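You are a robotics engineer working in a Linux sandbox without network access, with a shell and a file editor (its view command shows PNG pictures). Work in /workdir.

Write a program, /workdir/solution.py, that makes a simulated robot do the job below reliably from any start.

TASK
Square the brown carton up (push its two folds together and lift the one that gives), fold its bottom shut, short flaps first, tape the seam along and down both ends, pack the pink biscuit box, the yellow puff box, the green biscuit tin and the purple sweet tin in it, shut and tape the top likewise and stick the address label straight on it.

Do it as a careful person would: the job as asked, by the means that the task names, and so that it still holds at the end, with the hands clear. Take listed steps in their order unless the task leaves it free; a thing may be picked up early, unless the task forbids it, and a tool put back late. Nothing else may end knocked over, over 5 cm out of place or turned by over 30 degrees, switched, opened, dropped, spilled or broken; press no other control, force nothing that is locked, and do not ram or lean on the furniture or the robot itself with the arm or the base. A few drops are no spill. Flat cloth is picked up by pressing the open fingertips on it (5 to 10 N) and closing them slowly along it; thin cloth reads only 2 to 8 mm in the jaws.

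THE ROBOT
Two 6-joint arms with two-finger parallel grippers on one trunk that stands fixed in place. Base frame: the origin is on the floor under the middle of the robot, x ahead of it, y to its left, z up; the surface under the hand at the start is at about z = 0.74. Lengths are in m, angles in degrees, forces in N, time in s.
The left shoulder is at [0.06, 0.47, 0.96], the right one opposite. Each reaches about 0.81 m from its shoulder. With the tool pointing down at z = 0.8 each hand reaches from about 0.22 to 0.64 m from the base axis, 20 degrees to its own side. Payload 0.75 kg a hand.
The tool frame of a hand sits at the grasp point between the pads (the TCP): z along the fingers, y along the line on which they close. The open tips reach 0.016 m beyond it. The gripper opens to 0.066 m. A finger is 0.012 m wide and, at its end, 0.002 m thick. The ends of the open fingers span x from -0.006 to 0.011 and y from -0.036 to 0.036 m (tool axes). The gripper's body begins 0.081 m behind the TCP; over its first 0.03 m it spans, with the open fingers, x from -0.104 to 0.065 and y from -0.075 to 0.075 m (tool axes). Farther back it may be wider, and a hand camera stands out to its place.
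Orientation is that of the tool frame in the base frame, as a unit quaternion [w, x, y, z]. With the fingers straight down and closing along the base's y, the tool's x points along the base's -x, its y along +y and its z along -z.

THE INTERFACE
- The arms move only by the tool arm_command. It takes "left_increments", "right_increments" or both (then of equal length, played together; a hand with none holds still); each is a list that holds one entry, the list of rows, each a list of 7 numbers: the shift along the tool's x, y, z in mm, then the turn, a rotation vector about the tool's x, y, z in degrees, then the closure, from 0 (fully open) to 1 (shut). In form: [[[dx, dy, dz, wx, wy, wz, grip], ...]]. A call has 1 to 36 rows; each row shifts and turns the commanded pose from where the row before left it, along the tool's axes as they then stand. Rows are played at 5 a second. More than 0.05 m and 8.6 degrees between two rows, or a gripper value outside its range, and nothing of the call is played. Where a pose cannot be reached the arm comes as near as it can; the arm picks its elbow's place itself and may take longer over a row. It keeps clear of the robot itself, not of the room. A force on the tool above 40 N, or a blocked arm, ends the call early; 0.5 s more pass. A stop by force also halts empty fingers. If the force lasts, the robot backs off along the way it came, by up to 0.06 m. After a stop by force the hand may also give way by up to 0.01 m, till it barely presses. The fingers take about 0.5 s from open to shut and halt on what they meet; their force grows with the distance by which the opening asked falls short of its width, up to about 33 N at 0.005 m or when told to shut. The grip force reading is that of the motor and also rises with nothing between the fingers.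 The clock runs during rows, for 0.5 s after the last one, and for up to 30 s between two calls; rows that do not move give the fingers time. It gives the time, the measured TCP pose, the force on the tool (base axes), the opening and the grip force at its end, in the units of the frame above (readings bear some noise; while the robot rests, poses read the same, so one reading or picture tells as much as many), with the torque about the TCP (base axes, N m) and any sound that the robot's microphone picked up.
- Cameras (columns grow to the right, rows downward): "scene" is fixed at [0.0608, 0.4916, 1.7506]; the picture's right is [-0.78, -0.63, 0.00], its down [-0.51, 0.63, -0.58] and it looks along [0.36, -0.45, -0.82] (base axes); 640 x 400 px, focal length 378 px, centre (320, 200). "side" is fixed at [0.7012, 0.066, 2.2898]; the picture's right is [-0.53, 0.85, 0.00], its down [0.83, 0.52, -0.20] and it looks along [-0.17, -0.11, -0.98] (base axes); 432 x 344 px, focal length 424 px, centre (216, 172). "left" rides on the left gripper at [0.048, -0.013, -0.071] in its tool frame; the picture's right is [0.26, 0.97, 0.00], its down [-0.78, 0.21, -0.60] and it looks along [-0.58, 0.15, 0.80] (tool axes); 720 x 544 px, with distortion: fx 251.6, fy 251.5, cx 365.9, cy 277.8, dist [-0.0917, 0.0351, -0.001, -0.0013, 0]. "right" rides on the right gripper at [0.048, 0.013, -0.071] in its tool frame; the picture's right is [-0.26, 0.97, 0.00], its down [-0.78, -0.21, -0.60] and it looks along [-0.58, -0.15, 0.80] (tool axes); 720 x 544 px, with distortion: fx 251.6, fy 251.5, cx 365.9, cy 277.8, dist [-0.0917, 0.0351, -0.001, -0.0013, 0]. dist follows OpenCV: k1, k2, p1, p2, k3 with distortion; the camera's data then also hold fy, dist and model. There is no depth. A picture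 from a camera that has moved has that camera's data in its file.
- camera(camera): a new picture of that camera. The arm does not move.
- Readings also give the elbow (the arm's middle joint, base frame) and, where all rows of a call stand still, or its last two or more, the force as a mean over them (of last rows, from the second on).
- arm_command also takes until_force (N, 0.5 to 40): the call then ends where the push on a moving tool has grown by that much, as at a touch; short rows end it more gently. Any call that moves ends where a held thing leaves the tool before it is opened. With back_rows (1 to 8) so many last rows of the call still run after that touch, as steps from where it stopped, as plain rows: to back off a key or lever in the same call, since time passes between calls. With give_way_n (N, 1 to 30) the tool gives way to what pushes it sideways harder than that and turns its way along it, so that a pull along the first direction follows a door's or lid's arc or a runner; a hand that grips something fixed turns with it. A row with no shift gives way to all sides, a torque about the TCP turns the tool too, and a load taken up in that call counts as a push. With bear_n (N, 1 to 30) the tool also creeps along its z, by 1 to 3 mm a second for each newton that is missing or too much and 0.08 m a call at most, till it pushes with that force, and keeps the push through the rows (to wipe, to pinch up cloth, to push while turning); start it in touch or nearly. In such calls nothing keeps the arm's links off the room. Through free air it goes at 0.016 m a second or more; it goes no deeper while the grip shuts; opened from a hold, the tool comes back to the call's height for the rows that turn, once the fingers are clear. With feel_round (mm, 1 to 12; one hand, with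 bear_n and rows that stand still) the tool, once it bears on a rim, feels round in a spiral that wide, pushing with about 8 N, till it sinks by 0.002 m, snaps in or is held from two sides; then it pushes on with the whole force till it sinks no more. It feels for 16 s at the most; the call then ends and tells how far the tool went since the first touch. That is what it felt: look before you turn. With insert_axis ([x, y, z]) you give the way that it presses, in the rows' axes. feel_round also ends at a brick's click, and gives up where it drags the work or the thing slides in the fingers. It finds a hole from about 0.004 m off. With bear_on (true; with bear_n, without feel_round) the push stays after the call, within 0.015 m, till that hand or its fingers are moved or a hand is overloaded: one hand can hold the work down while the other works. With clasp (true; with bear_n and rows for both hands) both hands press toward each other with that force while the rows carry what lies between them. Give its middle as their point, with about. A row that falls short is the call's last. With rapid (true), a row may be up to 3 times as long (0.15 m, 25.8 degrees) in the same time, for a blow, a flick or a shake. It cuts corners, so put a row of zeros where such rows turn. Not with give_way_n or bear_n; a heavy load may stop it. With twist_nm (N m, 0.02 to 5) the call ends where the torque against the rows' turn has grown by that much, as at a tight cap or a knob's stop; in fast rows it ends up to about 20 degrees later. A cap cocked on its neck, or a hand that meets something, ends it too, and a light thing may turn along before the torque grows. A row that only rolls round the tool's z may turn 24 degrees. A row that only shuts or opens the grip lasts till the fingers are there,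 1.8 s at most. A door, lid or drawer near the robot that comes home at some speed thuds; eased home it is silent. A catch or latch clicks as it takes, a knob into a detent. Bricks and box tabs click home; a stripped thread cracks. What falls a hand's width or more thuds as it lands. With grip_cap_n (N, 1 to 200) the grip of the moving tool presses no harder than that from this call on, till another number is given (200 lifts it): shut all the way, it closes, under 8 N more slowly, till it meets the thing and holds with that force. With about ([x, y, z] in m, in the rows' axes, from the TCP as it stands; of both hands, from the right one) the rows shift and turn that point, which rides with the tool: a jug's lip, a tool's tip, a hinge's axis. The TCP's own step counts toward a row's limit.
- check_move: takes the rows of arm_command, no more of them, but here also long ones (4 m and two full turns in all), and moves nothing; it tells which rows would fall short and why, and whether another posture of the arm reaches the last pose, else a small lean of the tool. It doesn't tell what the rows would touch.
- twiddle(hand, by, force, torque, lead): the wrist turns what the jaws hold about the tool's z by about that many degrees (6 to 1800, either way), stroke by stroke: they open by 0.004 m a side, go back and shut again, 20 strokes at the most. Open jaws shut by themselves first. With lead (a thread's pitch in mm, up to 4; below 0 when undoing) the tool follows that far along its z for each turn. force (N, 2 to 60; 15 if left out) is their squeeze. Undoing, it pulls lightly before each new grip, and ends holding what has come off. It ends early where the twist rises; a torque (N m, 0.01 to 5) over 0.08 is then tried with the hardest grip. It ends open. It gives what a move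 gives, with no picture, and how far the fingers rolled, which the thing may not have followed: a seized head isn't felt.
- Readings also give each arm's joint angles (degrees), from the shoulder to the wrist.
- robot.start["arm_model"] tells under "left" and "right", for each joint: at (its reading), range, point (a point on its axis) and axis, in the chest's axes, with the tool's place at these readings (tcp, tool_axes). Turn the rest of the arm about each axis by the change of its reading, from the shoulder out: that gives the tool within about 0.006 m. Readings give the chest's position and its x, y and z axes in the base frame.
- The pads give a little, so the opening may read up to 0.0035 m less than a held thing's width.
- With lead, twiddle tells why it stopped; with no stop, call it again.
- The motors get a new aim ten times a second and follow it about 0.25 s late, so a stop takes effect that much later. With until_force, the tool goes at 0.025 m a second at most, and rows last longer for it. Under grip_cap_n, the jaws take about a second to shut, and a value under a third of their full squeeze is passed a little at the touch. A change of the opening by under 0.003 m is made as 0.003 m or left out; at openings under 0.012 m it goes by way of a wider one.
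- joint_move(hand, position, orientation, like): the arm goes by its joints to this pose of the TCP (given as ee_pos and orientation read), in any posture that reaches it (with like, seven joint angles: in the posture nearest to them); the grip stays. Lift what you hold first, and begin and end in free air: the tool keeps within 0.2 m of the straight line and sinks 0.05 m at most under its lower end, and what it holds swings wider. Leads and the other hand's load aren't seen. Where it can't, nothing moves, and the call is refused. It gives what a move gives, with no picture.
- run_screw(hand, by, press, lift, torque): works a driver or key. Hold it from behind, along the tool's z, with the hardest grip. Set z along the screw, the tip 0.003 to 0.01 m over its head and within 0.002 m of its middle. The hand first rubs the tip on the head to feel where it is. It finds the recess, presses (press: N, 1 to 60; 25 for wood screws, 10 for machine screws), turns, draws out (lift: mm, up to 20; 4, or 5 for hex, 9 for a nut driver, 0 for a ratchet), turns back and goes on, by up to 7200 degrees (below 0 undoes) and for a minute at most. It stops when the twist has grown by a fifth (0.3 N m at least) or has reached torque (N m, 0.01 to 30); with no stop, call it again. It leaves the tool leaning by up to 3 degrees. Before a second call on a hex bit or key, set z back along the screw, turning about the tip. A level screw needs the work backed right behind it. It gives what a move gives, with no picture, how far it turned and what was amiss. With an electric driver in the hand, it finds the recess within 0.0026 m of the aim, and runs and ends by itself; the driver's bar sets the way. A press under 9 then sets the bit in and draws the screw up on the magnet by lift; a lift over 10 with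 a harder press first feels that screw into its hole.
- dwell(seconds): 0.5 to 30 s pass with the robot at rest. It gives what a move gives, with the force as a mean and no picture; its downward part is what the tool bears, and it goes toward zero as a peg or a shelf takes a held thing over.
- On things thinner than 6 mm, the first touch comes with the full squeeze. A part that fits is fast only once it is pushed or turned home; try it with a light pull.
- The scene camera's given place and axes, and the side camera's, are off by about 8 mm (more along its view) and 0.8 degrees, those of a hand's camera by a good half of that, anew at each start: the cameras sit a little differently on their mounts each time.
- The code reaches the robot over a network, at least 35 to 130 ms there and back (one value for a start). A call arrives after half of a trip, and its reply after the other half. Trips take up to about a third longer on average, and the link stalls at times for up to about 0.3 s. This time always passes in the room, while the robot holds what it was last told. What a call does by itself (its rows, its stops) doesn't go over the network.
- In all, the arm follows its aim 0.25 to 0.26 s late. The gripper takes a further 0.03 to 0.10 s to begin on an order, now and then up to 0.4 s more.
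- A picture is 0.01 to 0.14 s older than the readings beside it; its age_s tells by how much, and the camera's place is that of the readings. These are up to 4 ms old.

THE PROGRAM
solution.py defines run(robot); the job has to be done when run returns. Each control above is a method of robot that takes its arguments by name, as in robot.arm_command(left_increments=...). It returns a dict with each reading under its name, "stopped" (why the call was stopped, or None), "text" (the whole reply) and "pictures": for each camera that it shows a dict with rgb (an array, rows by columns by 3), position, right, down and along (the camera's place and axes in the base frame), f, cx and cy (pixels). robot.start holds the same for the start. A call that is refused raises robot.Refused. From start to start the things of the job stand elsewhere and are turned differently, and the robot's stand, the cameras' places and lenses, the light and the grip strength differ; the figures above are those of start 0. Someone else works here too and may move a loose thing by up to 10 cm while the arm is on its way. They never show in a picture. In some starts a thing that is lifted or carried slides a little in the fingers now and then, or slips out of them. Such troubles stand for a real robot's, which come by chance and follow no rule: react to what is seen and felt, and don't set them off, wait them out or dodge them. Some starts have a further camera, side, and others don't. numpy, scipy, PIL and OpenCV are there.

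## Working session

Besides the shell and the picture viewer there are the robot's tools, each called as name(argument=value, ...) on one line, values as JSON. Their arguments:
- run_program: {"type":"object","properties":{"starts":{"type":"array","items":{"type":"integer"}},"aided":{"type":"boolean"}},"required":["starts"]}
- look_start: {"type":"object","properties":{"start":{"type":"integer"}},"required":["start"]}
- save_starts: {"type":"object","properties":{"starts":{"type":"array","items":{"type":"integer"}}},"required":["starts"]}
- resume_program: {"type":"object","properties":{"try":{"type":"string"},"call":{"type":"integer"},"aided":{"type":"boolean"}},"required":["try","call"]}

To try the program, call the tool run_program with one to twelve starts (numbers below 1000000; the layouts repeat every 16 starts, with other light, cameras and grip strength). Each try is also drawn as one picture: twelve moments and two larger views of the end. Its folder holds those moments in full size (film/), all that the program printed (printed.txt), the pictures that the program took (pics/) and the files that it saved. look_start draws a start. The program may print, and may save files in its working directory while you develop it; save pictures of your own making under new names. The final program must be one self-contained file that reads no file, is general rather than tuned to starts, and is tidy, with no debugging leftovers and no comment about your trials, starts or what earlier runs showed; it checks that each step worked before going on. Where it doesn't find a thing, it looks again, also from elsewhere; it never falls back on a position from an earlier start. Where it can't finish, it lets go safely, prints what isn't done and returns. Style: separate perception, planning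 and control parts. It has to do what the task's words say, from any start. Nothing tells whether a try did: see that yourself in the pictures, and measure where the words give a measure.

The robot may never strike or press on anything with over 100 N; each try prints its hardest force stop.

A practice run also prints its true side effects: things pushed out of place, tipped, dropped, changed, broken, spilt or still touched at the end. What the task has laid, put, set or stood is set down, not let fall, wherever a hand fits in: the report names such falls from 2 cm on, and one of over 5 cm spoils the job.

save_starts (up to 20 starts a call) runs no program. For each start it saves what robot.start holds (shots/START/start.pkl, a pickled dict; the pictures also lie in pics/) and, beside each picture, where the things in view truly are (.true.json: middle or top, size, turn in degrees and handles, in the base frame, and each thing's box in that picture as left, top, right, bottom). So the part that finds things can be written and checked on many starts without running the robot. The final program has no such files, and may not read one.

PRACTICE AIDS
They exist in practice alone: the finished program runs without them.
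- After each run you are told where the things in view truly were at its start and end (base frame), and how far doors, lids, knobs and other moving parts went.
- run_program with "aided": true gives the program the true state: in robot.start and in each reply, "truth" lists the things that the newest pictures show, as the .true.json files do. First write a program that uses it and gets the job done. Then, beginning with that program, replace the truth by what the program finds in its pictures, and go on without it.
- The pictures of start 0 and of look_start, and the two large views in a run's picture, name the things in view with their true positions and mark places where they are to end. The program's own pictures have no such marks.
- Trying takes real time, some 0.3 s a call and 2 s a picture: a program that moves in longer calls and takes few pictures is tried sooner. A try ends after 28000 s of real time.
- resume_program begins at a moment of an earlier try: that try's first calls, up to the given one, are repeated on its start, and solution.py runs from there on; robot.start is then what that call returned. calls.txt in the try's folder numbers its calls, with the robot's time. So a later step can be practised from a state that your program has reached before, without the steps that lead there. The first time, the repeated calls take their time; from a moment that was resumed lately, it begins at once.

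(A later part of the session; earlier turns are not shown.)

View /workdir/v/a.png

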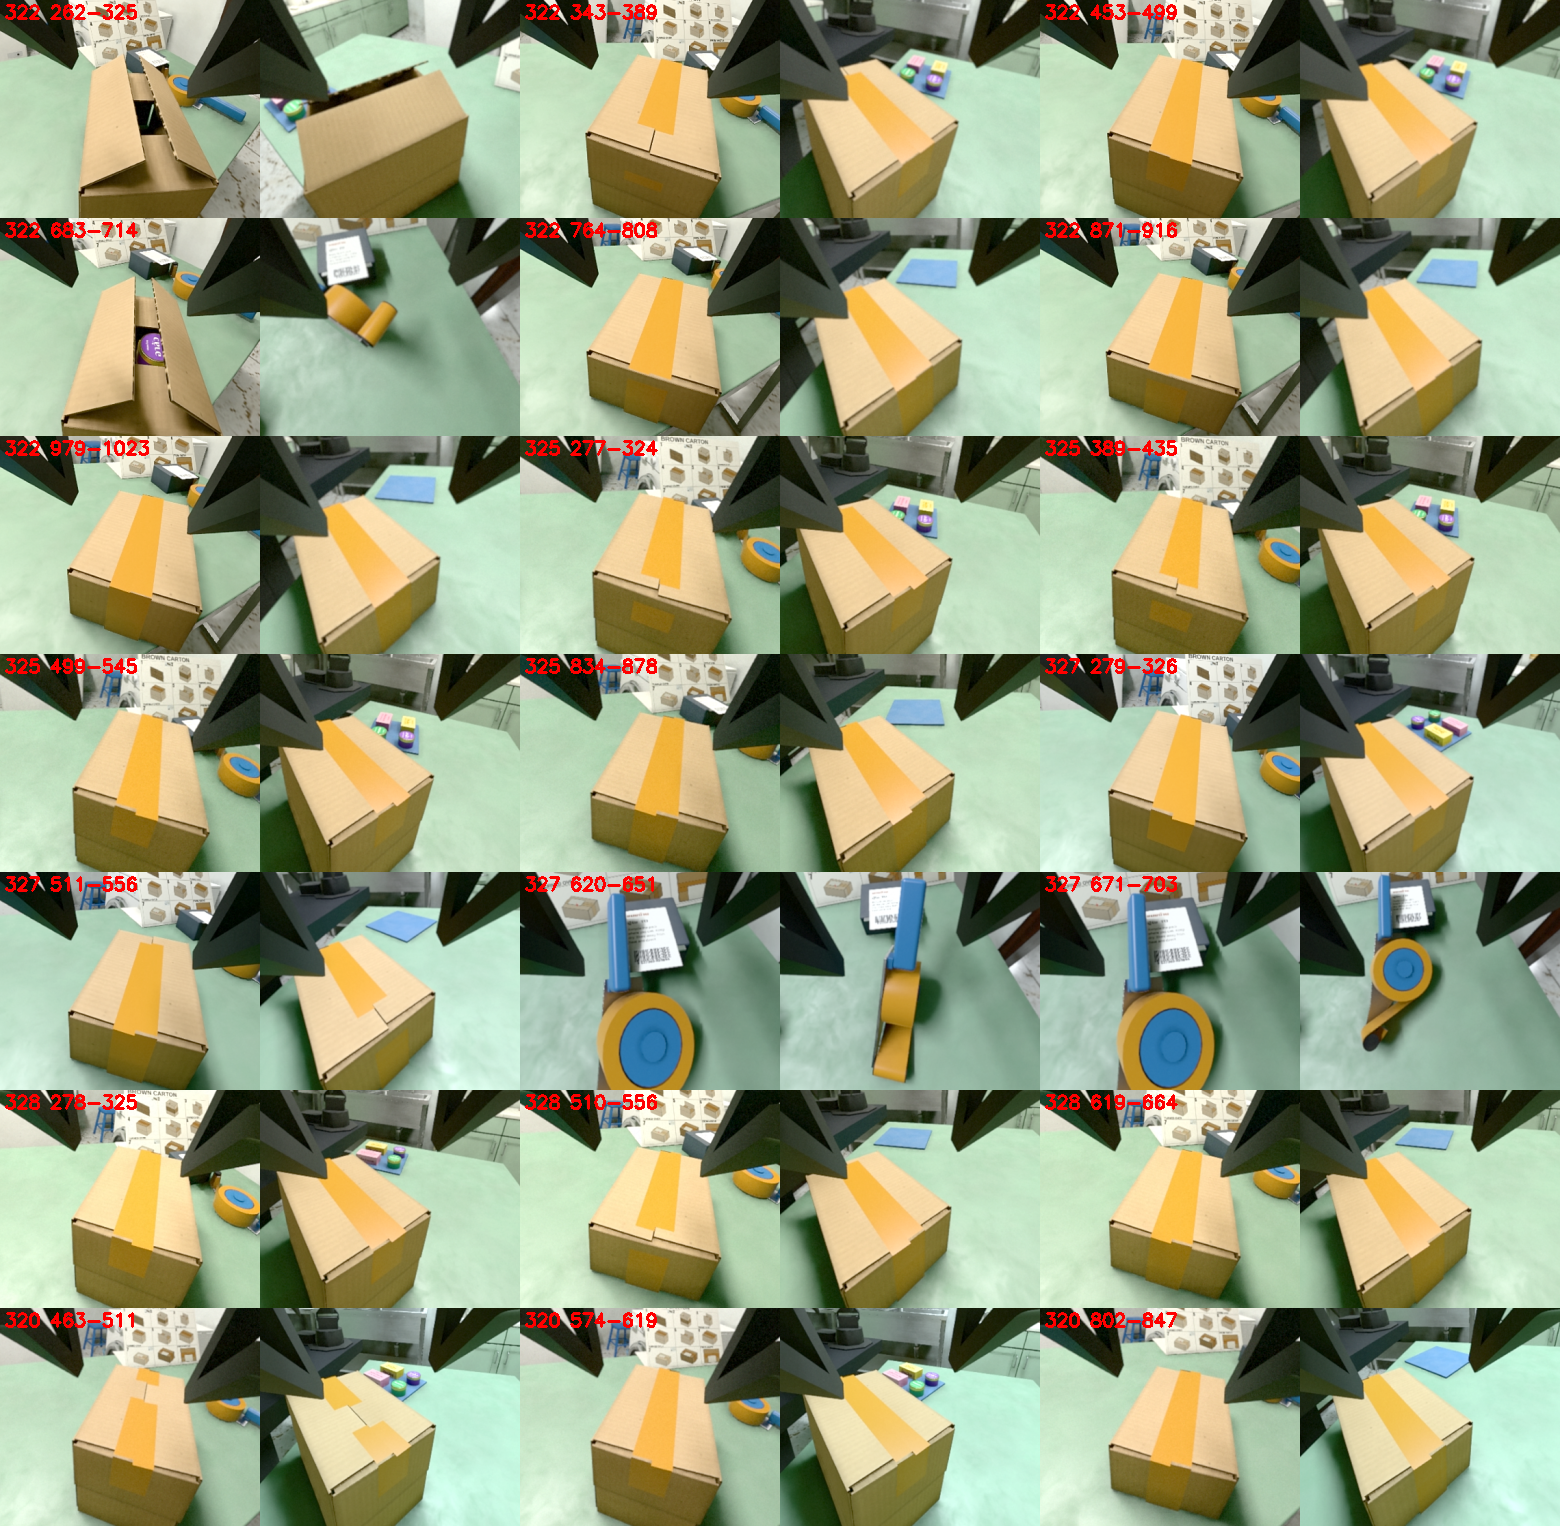

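```bash
cd /workdir/dev; sed -n 1,95p harness.py | cut -c1-260; ./mk 'ROLLER_LOG=False; TRIES=2'; uptime
```

```text
# ---- development harness (not part of the final program)
import pickle, os, sys, time, traceback, json, functools
np.set_printoptions(precision=3, suppress=True, linewidth=220)
LOG = open('log.txt', 'w')
def log(*a): print(*a, file=LOG, flush=True)
class Tap:
    def __init__(s, robot): s.r = robot; s.start = robot.start; s.Refused = robot.Refused; s.n = 0; s.heard = ''; s.truth = {}; s.clock = robot.start.get('clock', 0); s.see(robot.start); s.last = robot.start
    def see(s, r):
        s.clock = r.get('clock', s.clock)
        for t in r.get('truth') or []: s.truth[t['name']] = dict(t, at=s.clock)
    def __getattr__(s, name):
        def f(**k):
            r = getattr(s.r, name)(**k); s.n += 1; s.see(r)
            s.heard += ''.join(l for l in r['text'].splitlines() if l.startswith('heard'))
            if name != 'camera': s.last = r
            extra = [l for l in r['text'].split('\n') if l and not l.startswith(('left_', 'right_', 'chest', 'clock', 'right joints', 'left joints', 'stops so far', 'taken'))]
            if extra: log('      !', s.n, r.get('clock'), ' | '.join(extra)[:260])
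            return r
        return f
TAP = None; JOB = None; VIEWS = []; REC = []
def true_carton():
    T = TAP.truth
    if 'brown carton' not in T: return ''
    c = T['brown carton']; s = ''
    if 'brown carton back wall' in T:
        s = f"mid {((np.array(c['centre']) + T['brown carton back wall']['centre']) / 2).round(3)} "
    s += f"yaw {wrap(c.get('yaw', 0) + 90):.1f} tilt {c.get('tilt')} "
    for n, t in sorted(T.items()):
        if 'now' in t: s += ''.join(w[0] for w in n.split()[2:]) + ('=' if t['at'] >= TAP.clock - 1.0 else '~') + f"{t['now']:.0f} "
    return s
def true_thing(name):
    t = TAP.truth.get('blue tape gun' if name == GUN else name)
    return f"true {t['centre']} yaw {t['yaw']} tilt {t.get('tilt')}" if t else ''
def _spy_vision():
    g = globals(); fc, ft, vi, fw, tc = find_carton, find_thing, View.__init__, fits_well, tape_cover; last = [None]
    def init(s, picture, arm, *a):
        vi(s, picture, arm, *a); s.n = TAP.n
        VIEWS.append(dict(n=s.n, hand=arm.hand, read=s.read, in_the_way=s.in_the_way, truth=dict(TAP.truth), width=arm.width))
    def fits(a, c, least=40): last[0] = (a, c, least); return fw(a, c, least)
    def carton(views, guesses, spread, *a, **k):
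        t0 = time.time(); c = fc(views, guesses, spread, *a, **k); ns = [v.n for v in views]
        VIEWS[-1]['carton'] = (ns, [(x.stance, x.numbers) for x in guesses], spread, c and (c.stance, c.numbers))
        log('    carton', ns, c and (c.stance, c.numbers[:2].round(3).tolist(), c.numbers[2:].round().astype(int).tolist()), last[0], f'{time.time()-t0:.1f}s |', true_carton()); return c
    def thing(view, name, *a, **k):
        T = ft(view, name, *a, **k); log('    thing', view.n, name, None if T is None else (T[:3, 3], round(heading(T[:3, 0])), T[2, 1:3].round().astype(int).tolist()), true_thing(name)); return T
    def cover(view, *a):
        r = tc(view, *a); log('    tape', view.n, ''.join('?' if np.isnan(x) else '#' if x else '.' for x in r)); return r
    fh = find_hanging_label
    def hang(view, E):
        T = fh(view, E); log('    hanging', view.n, last[0], None if T is None else np.degrees(np.cross(X, (inv(JOB.carton.rim) @ T)[:3, 1])).round(1)); return T
    View.__init__ = init; g.update(find_hanging_label=hang, find_carton=carton, find_thing=thing, fits_well=fits, tape_cover=cover)
def _spy_job():
    quiet = ('spread_of_hands', 'bend', 'reach_folds', 'dab', 'steps', 'expect', 'push_both', 'look', 'see_carton', 'see_thing')
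    for name, f in list(vars(Job).items()):
        if callable(f) and not name.startswith('_') and name not in quiet:
            def wrap_(f, name):
                @functools.wraps(f)
                def g(s, *a, **k):
                    log(f'  > {name} {a[0] if a and isinstance(a[0], str) else ""} call {TAP.n} t={TAP.clock:.0f}'); save(f'{TAP.n:03d}')
                    try: return f(s, *a, **k)
                    except (Trouble, TAP.Refused) as e:
                        if not hasattr(e, 'told'):
                            e.told = 1; log('  TROUBLE', TAP.n, e, [(x.name, x.lineno) for x in traceback.extract_tb(e.__traceback__) if x.name != 'g'][:4]); status()
                        raise
                return g
            setattr(Job, name, wrap_(f, name))
    send = Body.send
    def spy(b, steps, options):
        r = send(b, steps, options); fr = [x for x in traceback.extract_stack() if hasattr(Job, x.name) and x.name != '__init__']
        where = (fr[-1].name, fr[-1].lineno) if fr else None
        REC.append((TAP.n, TAP.clock, where, r, {h: dict(pose=a.pose, goal=a.goal, push=a.push.copy(), width=a.width, F=TAP.last.get(h + '_wrist_force'), q=a.joints) for h, a in b.arms.items() if h in steps}))
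        if FILM and where and where[0] in FILM and FILM_FROM <= TAP.n: snap(where[0], FILM_CAMS)
        if ROLLER_LOG and where and where[0] == 'run_tape' and 'right' in steps and 'blue tape gun' in TAP.truth:
            h = TAP.heard.replace('heard: ', '').replace('rip', 'R').replace('snap', 'S').replace(', ', ''); TAP.heard = ''
            log('    roller', true_roller(JOB), f"w{JOB.right.width*1000:.1f} x{at(inv(JOB.carton.rim) @ JOB.right.pose, JOB.right.push_point)[0]*1000:.0f}", h)
        if TAP.n >= LAST_CALL: raise SystemExit
        return r
    Body.send = spy
def true_roller(j):
    TAP.camera(camera='scene'); T=TAP.truth; t=T['blue tape gun']; c=np.array(t['centre']); d=unit(c-t['handles'][0])
    zz=-j.right.pose[:3,2]; zz=unit(zz-d*(zz@d)); R=np.c_[d,np.cross(zz,d),zz]@rot_z(-heading((0.094,0.018)))
    mid=(np.array(T['brown carton']['centre'])+T['brown carton back wall']['centre'])/2; yaw=j.carton.yaw+wrap(T['brown carton']['yaw']+90-j.carton.yaw,180)
    P=inv(flat_pose(mid[0],mid[1],yaw,mid[2]+0.048))@pose(c,R)@ROLLER
    return f"{P[0,3]*1000:.0f},{P[1,3]*1000:.0f},{P[2,3]*1000:.0f} p{-np.degrees(np.arctan2(P[2,0],P[1,0])):.0f}"
ROLLER_LOG = False
FILM = (); FILM_CAMS = ('scene',); FILM_FROM = 0; LAST_CALL = 9999
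def status(tag=''):
    for h, a in JOB.body.arms.items():
        if a.aim is not None: log('   ', TAP.n, tag, h[0], 'p', a.pose[:3, 3], 'err', ((a.pose - a.goal)[:3, 3] * 1000).round(1), 'F', TAP.last.get(h + '_wrist_force'), 'w', a.width)
def snap(tag, cams=('scene',)):
    for c in cams: TAP.camera(camera=c)
    log('    snap', TAP.n, tag, true_carton(), TAP.truth.get('brown carton right wall', {}).get('centre'))
def save(tag):
 20:33:55 up 17:53,  0 users,  load average: 0.02, 0.01, 0.00
```

```bash
cd /workdir/dev; cat c_control.py
```

```text
# ======================================================================
# Control
# ======================================================================

ROW_TIME, ROW_SHIFT, ROW_TURN, CALL_ROWS = 0.2, 0.042, 7.0, 36
FULL_OPENING = 0.066
JOINT_GIVE = np.array([0.9, 0.14, 0.15, 0.55, 0.55, 1.0])     # degrees per N m
JOINT_PLAY = np.array([0.06, 0.27, 0.27, 0.1, 0.17, 0.12])    # degrees, from friction
PLAY_PER_TORQUE = np.array([0, 0.06, 0, 0, 0, 0])
NO_LOAD = (0.0, np.zeros(3))
NOTHING = np.zeros((0, 3))
OPEN, SHUT = 0.0, 1.0
FELL_SHORT, SLIPPED = "out of reach", "left the tool"
FINGERTIP = np.array((0.0025, 0, 0.017))


def closure(opening):
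    return float(np.clip(1 - opening / FULL_OPENING, 0, 1))


def camera_mount(hand):
    s = SIDE[hand]
    axes = [[0.256 * s, -0.776, -0.5763], [0.9666, 0.2063 * s, 0.152 * s], [0.001 * s, -0.596, 0.803]]
    return pose((0.048, -0.0133 * s, -0.0707), square_up(np.array(axes)))


class Arm:
    """One arm: its calibration, its last readings and the command that it holds."""

    def __init__(self, hand):
        self.hand = hand
        self.offsets = np.zeros(6)
        self.mount = camera_mount(hand)
        self.cast = np.zeros(2)
        self.blind = np.False_
        self.read = None
        self.aim = None
        self.command = None
        self.synced = False
        self.lean = np.zeros(6)
        self.grip = OPEN
        self.load = NO_LOAD
        self.held = NOTHING
        self.push = np.zeros(3)
        self.push_point = FINGERTIP
        self.width = FULL_OPENING

    def take_readings(self, reply):
        joints = np.array(reply[self.hand + "_joint angles"], float)[[0, 1, 3, 4, 5, 6]]
        J = jacobian(self.hand, joints)[:3]
        miss = np.array(reply[self.hand + "_ee_pos"]) - forward(self.hand, joints)[:3, 3]
        self.read = joints + np.degrees(J.T @ np.linalg.solve(J @ J.T + 0.01 * np.eye(3), miss))
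        self.width = reply[self.hand + "_width"]

    @property
    def joints(self):
        return self.read + self.offsets

    @property
    def pose(self):
        return forward(self.hand, self.joints)

    @property
    def goal(self):
        return forward(self.hand, self.aim)

    @property
    def outline(self):
        return np.vstack([HAND_OUTLINE, self.held])

    def command_for(self, q, lean, pushing=True):
        """The pose to command so that the soft joints come to rest at q."""
        torques = gravity_torques(self.hand, q, self.load)
        play = JOINT_PLAY + PLAY_PER_TORQUE * np.abs(torques)
        lever = forward(self.hand, q)[:3, :3] @ self.push_point
        torques = torques - pushing * jacobian(self.hand, q).T @ np.r_[self.push, np.cross(lever, self.push)]
        return forward(self.hand, q - self.offsets - JOINT_GIVE * torques + play * lean)

    def follow_stop(self, why):
        """A stop of either hand makes both hold the pose that they have then."""
        self.command = self.command_for(self.joints, 0, False) if SLIPPED in why else forward(self.hand, self.read)
        self.aim, self.synced = self.joints, False

    def joints_along(self, poses):
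        q, path = self.aim, []
        for T in poses:
            q = inverse(self.hand, T, q)
            if room_in_joints(q, self.offsets) < 0:
                raise Trouble(f"the {self.hand} hand cannot reach {np.round(T[:3, 3], 3)}")
            path.append(q)
        return path


def row_between(A, B, grip):
    D = inv(A) @ B
    return [*(D[:3, 3] * 1000).tolist(), *turn_of(D[:3, :3]).tolist(), float(grip)]


def rows_needed(A, B, speed):
    """How many rows the step takes at a speed in m/s; turns are slowed in proportion."""
    step = min(ROW_SHIFT, speed * ROW_TIME)
    turn = min(ROW_TURN, 1.5 + 250 * step)
    return max(np.linalg.norm(B[:3, 3] - A[:3, 3]) / step, np.linalg.norm(turn_of(A[:3, :3].T @ B[:3, :3])) / turn)


def joint_rows(hand, route):
    rows = []
    for start, end in zip(route, route[1:]):
        poses = [forward(hand, q) for q in np.linspace(start, end, 9)]
        count = int(8 * max(rows_needed(A, B, 1.0) for A, B in zip(poses, poses[1:]))) + 1
        rows += list(np.linspace(start, end, count + 1)[1:])
    return rows


class Body:
    """Both arms and the link to the robot."""

    def __init__(self, robot):
        self.robot = robot
        self.arms = {hand: Arm(hand) for hand in SIDE}
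        self.obstacles = {}
        self.note(robot.start)

    def note(self, reply):
        for arm in self.arms.values():
            arm.take_readings(reply)
        return reply

    def other(self, hand):
        return self.arms["left" if hand == "right" else "right"]

    def views(self, *hands):
        self.play({hand: [self.arms[hand].aim] for hand in hands})
        return [View(self.robot.camera(camera=hand)["pictures"][hand], self.arms[hand],
                     [at(self.other(hand).pose, part) for part in (HAND_OUTLINE, self.other(hand).held)])
                for hand in hands]

    def place(self, hand, T):
        """Go to a pose by a joint move, after which the commanded pose is known exactly."""
        arm = self.arms[hand]
        q = inverse(hand, T, arm.joints)
        lean = np.clip((q - arm.joints) / 0.3, -1, 1)
        command = arm.command_for(q, lean)
        x, y, z, w = Rotation.from_matrix(command[:3, :3]).as_quat()
        like = np.insert(q - arm.offsets, 2, 0.0)
        self.note(self.robot.joint_move(hand=hand, position=command[:3, 3].tolist(),
                                        orientation=[w, x, y, z], like=like.tolist()))
        arm.aim, arm.lean, arm.command, arm.synced = q, lean, command, True

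    def resync(self, *hands):
        """In free air, renew the commanded pose of hands that were stopped."""
        for hand in hands:
            if not self.arms[hand].synced:
                self.place(hand, self.arms[hand].goal)

    def play(self, paths, grips=None, **options):
        """Play joint paths, one entry a row."""
        count = max(len(path) for path in paths.values())
        steps = {}
        for hand, path in paths.items():
            arm = self.arms[hand]
            grip = (grips or {}).get(hand, arm.grip)
            grip = [grip] * count if np.isscalar(grip) else list(grip) + [grip[-1]] * count
            q, lean, steps[hand] = arm.aim, arm.lean, []
            for i in range(count):
                ahead = path[min(i, len(path) - 1)]
                lean, q = np.clip(lean + (ahead - q) / 0.15, -1, 1), ahead
                steps[hand].append((q, lean, arm.command_for(q, lean), grip[i]))
        while any(steps.values()):
            steps = self.split_long_rows(steps)
            count = len(next(iter(steps.values())))
            size = int(np.ceil(count / np.ceil(count / CALL_ROWS)))
            stopped, done = self.send({hand: s[:size] for hand, s in steps.items()}, options)
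            if stopped and (SLIPPED not in stopped or self.drop_loads(stopped)):
                raise Trouble(stopped)
            steps = {hand: s[done:] for hand, s in steps.items()}

    def drop_loads(self, stopped):
        """Note which loads have slipped out. There may be none: a flap that folds away is reported the same way."""
        emptied = [arm for arm in self.arms.values() if len(arm.held) and f"{arm.hand} hand" in stopped]
        for arm in emptied:
            arm.held, arm.load = NOTHING, NO_LOAD
        return emptied

    def split_long_rows(self, steps):
        before = {hand: (arm.aim, arm.lean, arm.command, arm.grip) for hand, arm in self.arms.items()}
        result = {hand: [] for hand in steps}
        for row in zip(*steps.values()):
            pairs = {hand: (before[hand], step) for hand, step in zip(steps, row)}
            parts = int(max(rows_needed(a[2], b[2], 1.0) for a, b in pairs.values()) / 1.17) + 1
            for hand, (a, b) in pairs.items():
                for t in np.arange(1, parts + 1) / parts:
                    result[hand].append((a[0] + (b[0] - a[0]) * t, b[1], blend(a[2], b[2], t), b[3]))
                before[hand] = b
        return result

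    def send(self, steps, options):
        rows = {}
        for hand, part in steps.items():
            commands = [self.arms[hand].command] + [step[2] for step in part]
            rows[hand + "_increments"] = [[row_between(A, step[2], step[3]) for A, step in zip(commands, part)]]
        reply = self.note(self.robot.arm_command(**rows, **options))
        stopped = reply["stopped"] or (FELL_SHORT if FELL_SHORT in reply["text"] else None)
        row = re.search(r"row (\d+)", stopped or "")
        done = int(np.clip(int(row[1]), 1, len(part))) if row else len(part)
        for hand, arm in self.arms.items():
            if hand in steps:
                arm.aim, arm.lean, arm.command, arm.grip = steps[hand][done - 1]
            if reply["stopped"] or stopped and hand in steps:
                arm.follow_stop(stopped)
        return stopped, done

    def move(self, speed, grips=None, **waypoints):
        """Straight tool moves through waypoints; with both hands the waypoints are passed together."""
        waypoints = {hand: [w] if isinstance(w, np.ndarray) else list(w) for hand, w in waypoints.items()}
        last = {hand: self.arms[hand].goal for hand in waypoints}
        legs = [{hand: w[min(i, len(w) - 1)] for hand, w in waypoints.items()}
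                for i in range(max(len(w) for w in waypoints.values()))]
        ends = [last] + legs
        lengths = [max(1e-6, *(rows_needed(a[h], b[h], speed) for h in a)) for a, b in zip(ends, legs)]
        lengths = [np.ceil(n) if n > 1.5 else n for n in lengths]
        marks = np.r_[0, np.cumsum(lengths)]
        poses = {hand: [] for hand in waypoints}
        for s in np.linspace(0, marks[-1], max(1, int(np.ceil(marks[-1] - 1e-3))) + 1)[1:]:
            i = min(len(legs) - 1, int(np.searchsorted(marks, s) - 1))
            for hand in poses:
                poses[hand].append(blend(ends[i][hand], legs[i][hand], (s - marks[i]) / lengths[i]))
        paths = {hand: self.arms[hand].joints_along(p) for hand, p in poses.items()}
        self.play(paths, grips)

    def swing(self, grips=None, **routes):
        """Free moves through joint waypoints."""
        paths = {hand: joint_rows(hand, [self.arms[hand].aim, *route]) for hand, route in routes.items()}
        self.play(paths, grips)

    def travel(self, grips=None, **targets):
        """Go round all obstacles to joint angles, or to the first of some poses that are to be passed next."""
        for attempts_left in (2, 1, 0):
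            try:
                return self.follow_routes(grips, targets)
            except Trouble as trouble:
                if str(trouble) != FELL_SHORT or not attempts_left:
                    raise

    def follow_routes(self, grips, targets):
        self.resync(*targets)
        now = {hand: arm.aim for hand, arm in self.arms.items()}
        routes = {}
        for hand, target in targets.items():
            arm, other = self.arms[hand], self.other(hand)
            end = posture_for(hand, target, arm.aim, arm.offsets) if isinstance(target, list) else target
            obstacles = [*self.obstacles.values(), Obstacle(forward(other.hand, now[other.hand]), other.outline)]
            routes[hand] = find_route(hand, arm.outline, arm.aim, end, obstacles)
            now[hand] = end
        if len(routes) == 2 and pass_freely({hand: [self.arms[hand].aim, *route] for hand, route in routes.items()}):
            return self.swing(grips, **routes)
        for hand, route in routes.items():
            self.swing(grips, **{hand: route})

    def approach(self, speed, grips=None, **ways):
        """Travel to the first pose of each way and move through the second; the rest only choose the posture."""
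        self.travel(grips, **ways)
        self.move(speed, **{hand: way[1] for hand, way in ways.items()})

    def press(self, **forces):
        """Set the force with which hands bear on what they touch in the next moves."""
        for hand, force in forces.items():
            self.arms[hand].push = np.zeros(3) + force

    def hold(self, rows=1, cap=None, **grips):
        """Stand still and work the fingers."""
        self.play({hand: [self.arms[hand].aim] * rows for hand in grips}, grips, **({"grip_cap_n": cap} if cap else {}))

    def feel_down(self, *hands):
        """Lower hands step by step till they meet a surface. Returns how far each has sunk."""
        start = {hand: self.arms[hand].goal[2, 3] for hand in hands}
        moving = list(hands)
        for _ in range(9):
            before = {hand: self.arms[hand].pose[2, 3] for hand in moving}
            self.move(0.02, **{hand: shifted(self.arms[hand].goal, -0.0025 * Z) for hand in moving})
            moving = [hand for hand in moving if before[hand] - self.arms[hand].pose[2, 3] > 0.00045]
            if not moving:
                return {hand: start[hand] - self.arms[hand].pose[2, 3] for hand in hands}
        raise Trouble("the fingertips meet nothing")
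```

```bash
cd /workdir/dev; ./mk 'ROLLER_LOG=True; TRIES=2'
```

```text
(no output)
```

run_program(starts=[322,325,327,328], aided=true)

```text
start 322: the program ran to its end; ended at 675 s after 451 calls; force stops 0; side effects: none; picture: runs/148_start322/film.png
truly, at the start (base frame, m): brown carton middle [0.45, 0.045, 0.742], turned -90.0 degrees; pink biscuit box middle [0.372, 0.39, 0.766], turned -90.0 degrees; brown carton inside top [0.407, 0.045, 0.818], turned -90.0 degrees; yellow puff box middle [0.468, 0.39, 0.766], turned -90.0 degrees; green biscuit tin middle [0.372, 0.282, 0.766], turned -90.0 degrees; purple sweet tin middle [0.468, 0.282, 0.766], turned -90.0 degrees; address label middle [0.654, -0.345, 0.815], turned -90.0 degrees; order board middle [0.42, 0.345, 0.744], turned -90.0 degrees; brown carton back bottom flap middle [0.363, -0.105, 0.751], turned to 0.0 degrees (shut 90.0, open 0.0); brown carton front bottom flap middle [0.363, 0.045, 0.742], turned to 0.0 degrees (shut 90.0, open 0.0); brown carton left bottom flap middle [0.367, 0.08, 0.748], turned to 0.0 degrees (shut 90.0, open 0.0); brown carton back wall middle [0.449, -0.105, 0.751], turned to 178.0 degrees (shut 90.0, open 0.0); brown carton right wall middle [0.449, -0.14, 0.744], turned to 2.0 degrees (shut 90.0, open 0.0); brown carton left wall middle [0.45, 0.08, 0.748], turned to 2.0 degrees (shut 90.0, open 0.0); brown carton back top flap middle [0.536, -0.105, 0.751], turned to 0.0 degrees (shut 90.0, open 0.0); brown carton front top flap middle [0.536, 0.045, 0.742], turned to 0.0 degrees (shut 90.0, open 0.0)
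truly, at the end (base frame, m): brown carton middle [0.363, -0.11, 0.864], turned -30.0 degrees; pink biscuit box middle [0.372, 0.39, 0.766], turned -90.0 degrees; brown carton inside top [0.402, -0.044, 0.906], turned -30.0 degrees; yellow puff box middle [0.468, 0.39, 0.766], turned -90.0 degrees; green biscuit tin middle [0.372, 0.282, 0.766], turned -90.0 degrees; purple sweet tin middle [0.468, 0.282, 0.766], turned -90.0 degrees; address label middle [0.654, -0.345, 0.815], turned -90.0 degrees; blue tape gun middle [0.47, -0.366, 0.769], turned 8.0 degrees; order board middle [0.42, 0.345, 0.744], turned -90.0 degrees; brown carton front bottom flap middle [0.382, -0.077, 0.912], turned to 90.4 degrees (shut 90.0, open 0.0); brown carton right bottom flap middle [0.469, -0.081, 0.904], turned to 96.3 degrees (shut 90.0, open 0.0); brown carton right wall middle [0.501, -0.102, 0.864], turned to 87.5 degrees (shut 90.0, open 0.0); brown carton front top flap middle [0.363, -0.109, 0.778], turned to 0.9 degrees (shut 90.0, open 0.0); brown carton back bottom flap middle [0.427, -0.014, 0.912], turned to 90.5 degrees (shut 90.0, open 0.0); brown carton right top flap middle [0.501, -0.102, 0.782], turned to 0.0 degrees (shut 90.0, open 0.0); brown carton left bottom flap middle [0.34, -0.009, 0.904], turned to 97.1 degrees (shut 90.0, open 0.0)
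truly, parts that move: brown carton back bottom flap turns from 90 (shut) to 0 (open) degrees: 0 at the start, -1.8 to 90.5 on the way, 90.5 at the end; brown carton front bottom flap turns from 90 (shut) to 0 (open) degrees: 0 at the start, -1.8 to 90.5 on the way, 90.4 at the end; brown carton left bottom flap turns from 90 (shut) to 0 (open) degrees: 0 at the start, 0 to 168.1 on the way, 97.1 at the end; brown carton back wall turns from 90 (shut) to 0 (open) degrees: 178 at the start, 45 to 178 on the way, 92.5 at the end; brown carton right wall turns from 90 (shut) to 0 (open) degrees: 2 at the start, 2 to 135 on the way, 87.5 at the end; brown carton left wall turns from 90 (shut) to 0 (open) degrees: 2 at the start, 2 to 135 on the way, 87.5 at the end; brown carton back top flap turns from 90 (shut) to 0 (open) degrees: 0 at the start, -1 to 2.4 on the way, 0.7 at the end; brown carton front top flap turns from 90 (shut) to 0 (open) degrees: 0 at the start, -1.6 to 2.1 on the way, 0.9 at the end
Trouble in trying to tape the bottom: the tape does not cover the seam and both ends
Trouble in trying to tape the bottom: the tape does not cover the seam and both ends

start 325: the program ran to its end; ended at 1043 s after 670 calls; force stops 0; side effects: none; picture: runs/148_start325/film.png
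truly, at the start (base frame, m): brown carton middle [0.361, 0.01, 0.742], turned -92.0 degrees; pink biscuit box middle [0.347, 0.359, 0.766], turned -81.0 degrees; brown carton inside top [0.319, 0.011, 0.818], turned -92.0 degrees; yellow puff box middle [0.442, 0.374, 0.766], turned -81.0 degrees; green biscuit tin middle [0.364, 0.252, 0.766], turned -81.0 degrees; purple sweet tin middle [0.459, 0.267, 0.766], turned -81.0 degrees; address label middle [0.57, -0.331, 0.815], turned -89.0 degrees; order board middle [0.402, 0.322, 0.744], turned -81.0 degrees; brown carton left bottom flap middle [0.28, 0.048, 0.748], turned to 0.0 degrees (shut 90.0, open 0.0); brown carton front bottom flap middle [0.274, 0.013, 0.742], turned to 0.0 degrees (shut 90.0, open 0.0); brown carton left wall middle [0.362, 0.045, 0.748], turned to 2.0 degrees (shut 90.0, open 0.0); brown carton back bottom flap middle [0.269, -0.137, 0.751], turned to 0.0 degrees (shut 90.0, open 0.0); brown carton back wall middle [0.355, -0.14, 0.751], turned to 178.0 degrees (shut 90.0, open 0.0); brown carton left top flap middle [0.444, 0.042, 0.748], turned to 0.0 degrees (shut 90.0, open 0.0); brown carton right bottom flap middle [0.272, -0.172, 0.744], turned to -0.0 degrees (shut 90.0, open 0.0); brown carton front top flap middle [0.447, 0.007, 0.742], turned to 0.0 degrees (shut 90.0, open 0.0)
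truly, at the end (base frame, m): brown carton middle [0.447, 0.019, 0.79], turned -39.0 degrees; pink biscuit box middle [0.425, -0.014, 0.765], turned -40.0 degrees; brown carton inside top [0.399, -0.04, 0.748], turned -39.0 degrees; yellow puff box middle [0.376, -0.065, 0.765], turned -42.0 degrees; green biscuit tin middle [0.423, -0.021, 0.802], turned -25.0 degrees; purple sweet tin middle [0.384, -0.071, 0.802], turned -31.0 degrees; address label middle [0.384, -0.061, 0.84], turned 52.0 degrees; blue tape gun middle [0.377, -0.364, 0.769], turned 8.0 degrees; order board middle [0.402, 0.322, 0.744], turned -81.0 degrees; label feeder middle [0.596, -0.331, 0.777], turned -89.0 degrees; brown carton right top flap middle [0.458, -0.09, 0.829], turned to 97.5 degrees (shut 90.0, open 0.0); brown carton back top flap middle [0.38, -0.074, 0.838], turned to 90.5 degrees (shut 90.0, open 0.0); brown carton back wall middle [0.356, -0.104, 0.79], turned to 92.5 degrees (shut 90.0, open 0.0); brown carton right wall middle [0.488, -0.113, 0.79], turned to 87.5 degrees (shut 90.0, open 0.0); brown carton front top flap middle [0.423, -0.01, 0.838], turned to 90.4 degrees (shut 90.0, open 0.0); brown carton back bottom flap middle [0.38, -0.074, 0.742], turned to 90.0 degrees (shut 90.0, open 0.0)
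truly, parts that move: brown carton left bottom flap turns from 90 (shut) to 0 (open) degrees: 0 at the start, -0.4 to 161.8 on the way, 89.7 at the end; brown carton front bottom flap turns from 90 (shut) to 0 (open) degrees: 0 at the start, -1.5 to 90.5 on the way, 90.1 at the end; brown carton left wall turns from 90 (shut) to 0 (open) degrees: 2 at the start, 2 to 135 on the way, 87.5 at the end; brown carton back bottom flap turns from 90 (shut) to 0 (open) degrees: 0 at the start, -1 to 90.5 on the way, 90 at the end; brown carton back wall turns from 90 (shut) to 0 (open) degrees: 178 at the start, 45 to 178 on the way, 92.5 at the end; brown carton left top flap turns from 90 (shut) to 0 (open) degrees: 0 at the start, 0 to 163.5 on the way, 97 at the end; brown carton right bottom flap turns from 90 (shut) to 0 (open) degrees: -0 at the start, -0.4 to 162 on the way, 89.9 at the end; brown carton front top flap turns from 90 (shut) to 0 (open) degrees: 0 at the start, -67.6 to 90.5 on the way, 90.4 at the end
Trouble in trying to pack the yellow puff box: stopped in row 10 (left hand): the held thing left the tool; the commanded pose is now the measured one
Trouble in trying to fold the short flaps of the top: a short flap stands open
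The carton is packed, taped and labelled.

start 327: the program ran to its end; ended at 1089 s after 738 calls; force stops 0; side effects: none; picture: runs/148_start327/film.png
truly, at the start (base frame, m): brown carton middle [0.311, 0.059, 0.742], turned -63.0 degrees; pink biscuit box middle [0.457, 0.376, 0.766], turned 152.0 degrees; brown carton inside top [0.274, 0.04, 0.818], turned -63.0 degrees; yellow puff box middle [0.412, 0.291, 0.766], turned 152.0 degrees; green biscuit tin middle [0.361, 0.426, 0.766], turned 152.0 degrees; purple sweet tin middle [0.316, 0.341, 0.766], turned 152.0 degrees; address label middle [0.568, -0.416, 0.815], turned -97.0 degrees; brown carton left bottom flap middle [0.222, 0.052, 0.748], turned to 0.0 degrees (shut 90.0, open 0.0); brown carton front bottom flap middle [0.235, 0.019, 0.742], turned to 0.0 degrees (shut 90.0, open 0.0); brown carton left wall middle [0.295, 0.09, 0.748], turned to 2.0 degrees (shut 90.0, open 0.0); brown carton back bottom flap middle [0.304, -0.114, 0.751], turned to 0.0 degrees (shut 90.0, open 0.0); brown carton back wall middle [0.38, -0.074, 0.751], turned to 178.0 degrees (shut 90.0, open 0.0); order board middle [0.394, 0.354, 0.744], turned 152.0 degrees; brown carton left top flap middle [0.368, 0.128, 0.748], turned to 0.0 degrees (shut 90.0, open 0.0); brown carton front top flap middle [0.388, 0.099, 0.742], turned to 0.0 degrees (shut 90.0, open 0.0); brown carton back top flap middle [0.457, -0.034, 0.751], turned to 0.0 degrees (shut 90.0, open 0.0)
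truly, at the end (base frame, m): brown carton middle [0.452, 0.021, 0.79], turned -41.0 degrees; pink biscuit box middle [0.426, -0.011, 0.765], turned 140.0 degrees; yellow puff box middle [0.38, -0.064, 0.765], turned 139.0 degrees; green biscuit tin middle [0.426, -0.017, 0.802], turned -158.0 degrees; purple sweet tin middle [0.386, -0.064, 0.802], turned -157.0 degrees; address label middle [0.386, -0.061, 0.84], turned 49.0 degrees; blue tape gun middle [0.384, -0.396, 0.769], turned 4.0 degrees; order board middle [0.394, 0.355, 0.744], turned 152.0 degrees; label feeder middle [0.594, -0.419, 0.777], turned -97.0 degrees; brown carton right top flap middle [0.459, -0.089, 0.831], turned to 95.1 degrees (shut 90.0, open 0.0); brown carton back top flap middle [0.381, -0.071, 0.838], turned to 90.4 degrees (shut 90.0, open 0.0); brown carton back wall middle [0.356, -0.1, 0.79], turned to 92.4 degrees (shut 90.0, open 0.0); brown carton right wall middle [0.489, -0.112, 0.79], turned to 87.6 degrees (shut 90.0, open 0.0); brown carton front top flap middle [0.427, -0.008, 0.838], turned to 90.0 degrees (shut 90.0, open 0.0); brown carton back bottom flap middle [0.381, -0.071, 0.742], turned to 90.0 degrees (shut 90.0, open 0.0); brown carton left top flap middle [0.349, 0.01, 0.831], turned to 94.2 degrees (shut 90.0, open 0.0)
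truly, parts that move: brown carton left bottom flap turns from 90 (shut) to 0 (open) degrees: 0 at the start, -0.1 to 164.4 on the way, 89.7 at the end; brown carton front bottom flap turns from 90 (shut) to 0 (open) degrees: 0 at the start, -1.5 to 90.5 on the way, 90 at the end; brown carton left wall turns from 90 (shut) to 0 (open) degrees: 2 at the start, 2 to 135 on the way, 87.6 at the end; brown carton back bottom flap turns from 90 (shut) to 0 (open) degrees: 0 at the start, -1.6 to 90.5 on the way, 90 at the end; brown carton back wall turns from 90 (shut) to 0 (open) degrees: 178 at the start, 45 to 178 on the way, 92.4 at the end; brown carton left top flap turns from 90 (shut) to 0 (open) degrees: 0 at the start, 0 to 164.3 on the way, 94.2 at the end; brown carton front top flap turns from 90 (shut) to 0 (open) degrees: 0 at the start, -67.2 to 90.5 on the way, 90 at the end; brown carton back top flap turns from 90 (shut) to 0 (open) degrees: 0 at the start, -69.1 to 90.5 on the way, 90.4 at the end
Trouble in trying to tape the top: the tape does not cover the seam and both ends
The carton is packed, taped and labelled.

start 328: the program ran to its end; ended at 1129 s after 740 calls; force stops 0; side effects: none; picture: runs/148_start328/film.png
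truly, at the start (base frame, m): brown carton middle [0.342, 0.026, 0.742], turned -60.0 degrees; pink biscuit box middle [0.287, 0.351, 0.766], turned 0.0 degrees; brown carton inside top [0.305, 0.005, 0.818], turned -60.0 degrees; yellow puff box middle [0.288, 0.447, 0.766], turned 0.0 degrees; green biscuit tin middle [0.395, 0.351, 0.766], turned 0.0 degrees; purple sweet tin middle [0.396, 0.447, 0.766], turned 0.0 degrees; address label middle [0.559, -0.341, 0.815], turned -89.0 degrees; brown carton left bottom flap middle [0.253, 0.015, 0.748], turned to 0.0 degrees (shut 90.0, open 0.0); brown carton left wall middle [0.324, 0.057, 0.748], turned to 2.0 degrees (shut 90.0, open 0.0); brown carton front bottom flap middle [0.267, -0.017, 0.742], turned to 0.0 degrees (shut 90.0, open 0.0); brown carton left top flap middle [0.396, 0.098, 0.748], turned to 0.0 degrees (shut 90.0, open 0.0); order board middle [0.332, 0.399, 0.744], turned 0.0 degrees; brown carton front top flap middle [0.417, 0.07, 0.742], turned to 0.0 degrees (shut 90.0, open 0.0); brown carton back bottom flap middle [0.343, -0.147, 0.751], turned to 0.0 degrees (shut 90.0, open 0.0); brown carton back wall middle [0.417, -0.103, 0.751], turned to 178.0 degrees (shut 90.0, open 0.0); brown carton back top flap middle [0.492, -0.06, 0.751], turned to 0.0 degrees (shut 90.0, open 0.0)
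truly, at the end (base frame, m): brown carton middle [0.442, 0.017, 0.79], turned -39.0 degrees; pink biscuit box middle [0.417, -0.017, 0.765], turned -39.0 degrees; yellow puff box middle [0.373, -0.068, 0.765], turned -39.0 degrees; green biscuit tin middle [0.418, -0.023, 0.802], turned 51.0 degrees; purple sweet tin middle [0.38, -0.069, 0.802], turned 51.0 degrees; address label middle [0.382, -0.068, 0.84], turned 53.0 degrees; blue tape gun middle [0.388, -0.378, 0.769], turned 6.0 degrees; order board middle [0.332, 0.399, 0.744], turned 0.0 degrees; label feeder middle [0.585, -0.341, 0.777], turned -89.0 degrees; brown carton right top flap middle [0.453, -0.092, 0.831], turned to 95.1 degrees (shut 90.0, open 0.0); brown carton back top flap middle [0.375, -0.077, 0.838], turned to 90.4 degrees (shut 90.0, open 0.0); brown carton back wall middle [0.351, -0.106, 0.79], turned to 92.5 degrees (shut 90.0, open 0.0); brown carton right wall middle [0.484, -0.114, 0.79], turned to 87.5 degrees (shut 90.0, open 0.0); brown carton front top flap middle [0.418, -0.012, 0.838], turned to 90.4 degrees (shut 90.0, open 0.0); brown carton back bottom flap middle [0.375, -0.077, 0.742], turned to 90.0 degrees (shut 90.0, open 0.0); brown carton left top flap middle [0.34, 0.003, 0.83], turned to 95.5 degrees (shut 90.0, open 0.0)
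truly, parts that move: brown carton left bottom flap turns from 90 (shut) to 0 (open) degrees: 0 at the start, 0 to 163.7 on the way, 89.7 at the end; brown carton left wall turns from 90 (shut) to 0 (open) degrees: 2 at the start, 2 to 135 on the way, 87.5 at the end; brown carton front bottom flap turns from 90 (shut) to 0 (open) degrees: 0 at the start, -0.5 to 90.5 on the way, 90 at the end; brown carton left top flap turns from 90 (shut) to 0 (open) degrees: 0 at the start, 0 to 163.1 on the way, 95.5 at the end; brown carton front top flap turns from 90 (shut) to 0 (open) degrees: 0 at the start, -65.6 to 90.4 on the way, 90.4 at the end; brown carton back bottom flap turns from 90 (shut) to 0 (open) degrees: 0 at the start, -0.4 to 90.5 on the way, 90 at the end; brown carton back wall turns from 90 (shut) to 0 (open) degrees: 178 at the start, 45 to 178 on the way, 92.5 at the end; brown carton back top flap turns from 90 (shut) to 0 (open) degrees: 0 at the start, -71.6 to 90.5 on the way, 90.4 at the end
Trouble in trying to tape the bottom: the tape does not cover the seam and both ends
The carton is packed, taped and labelled.
```

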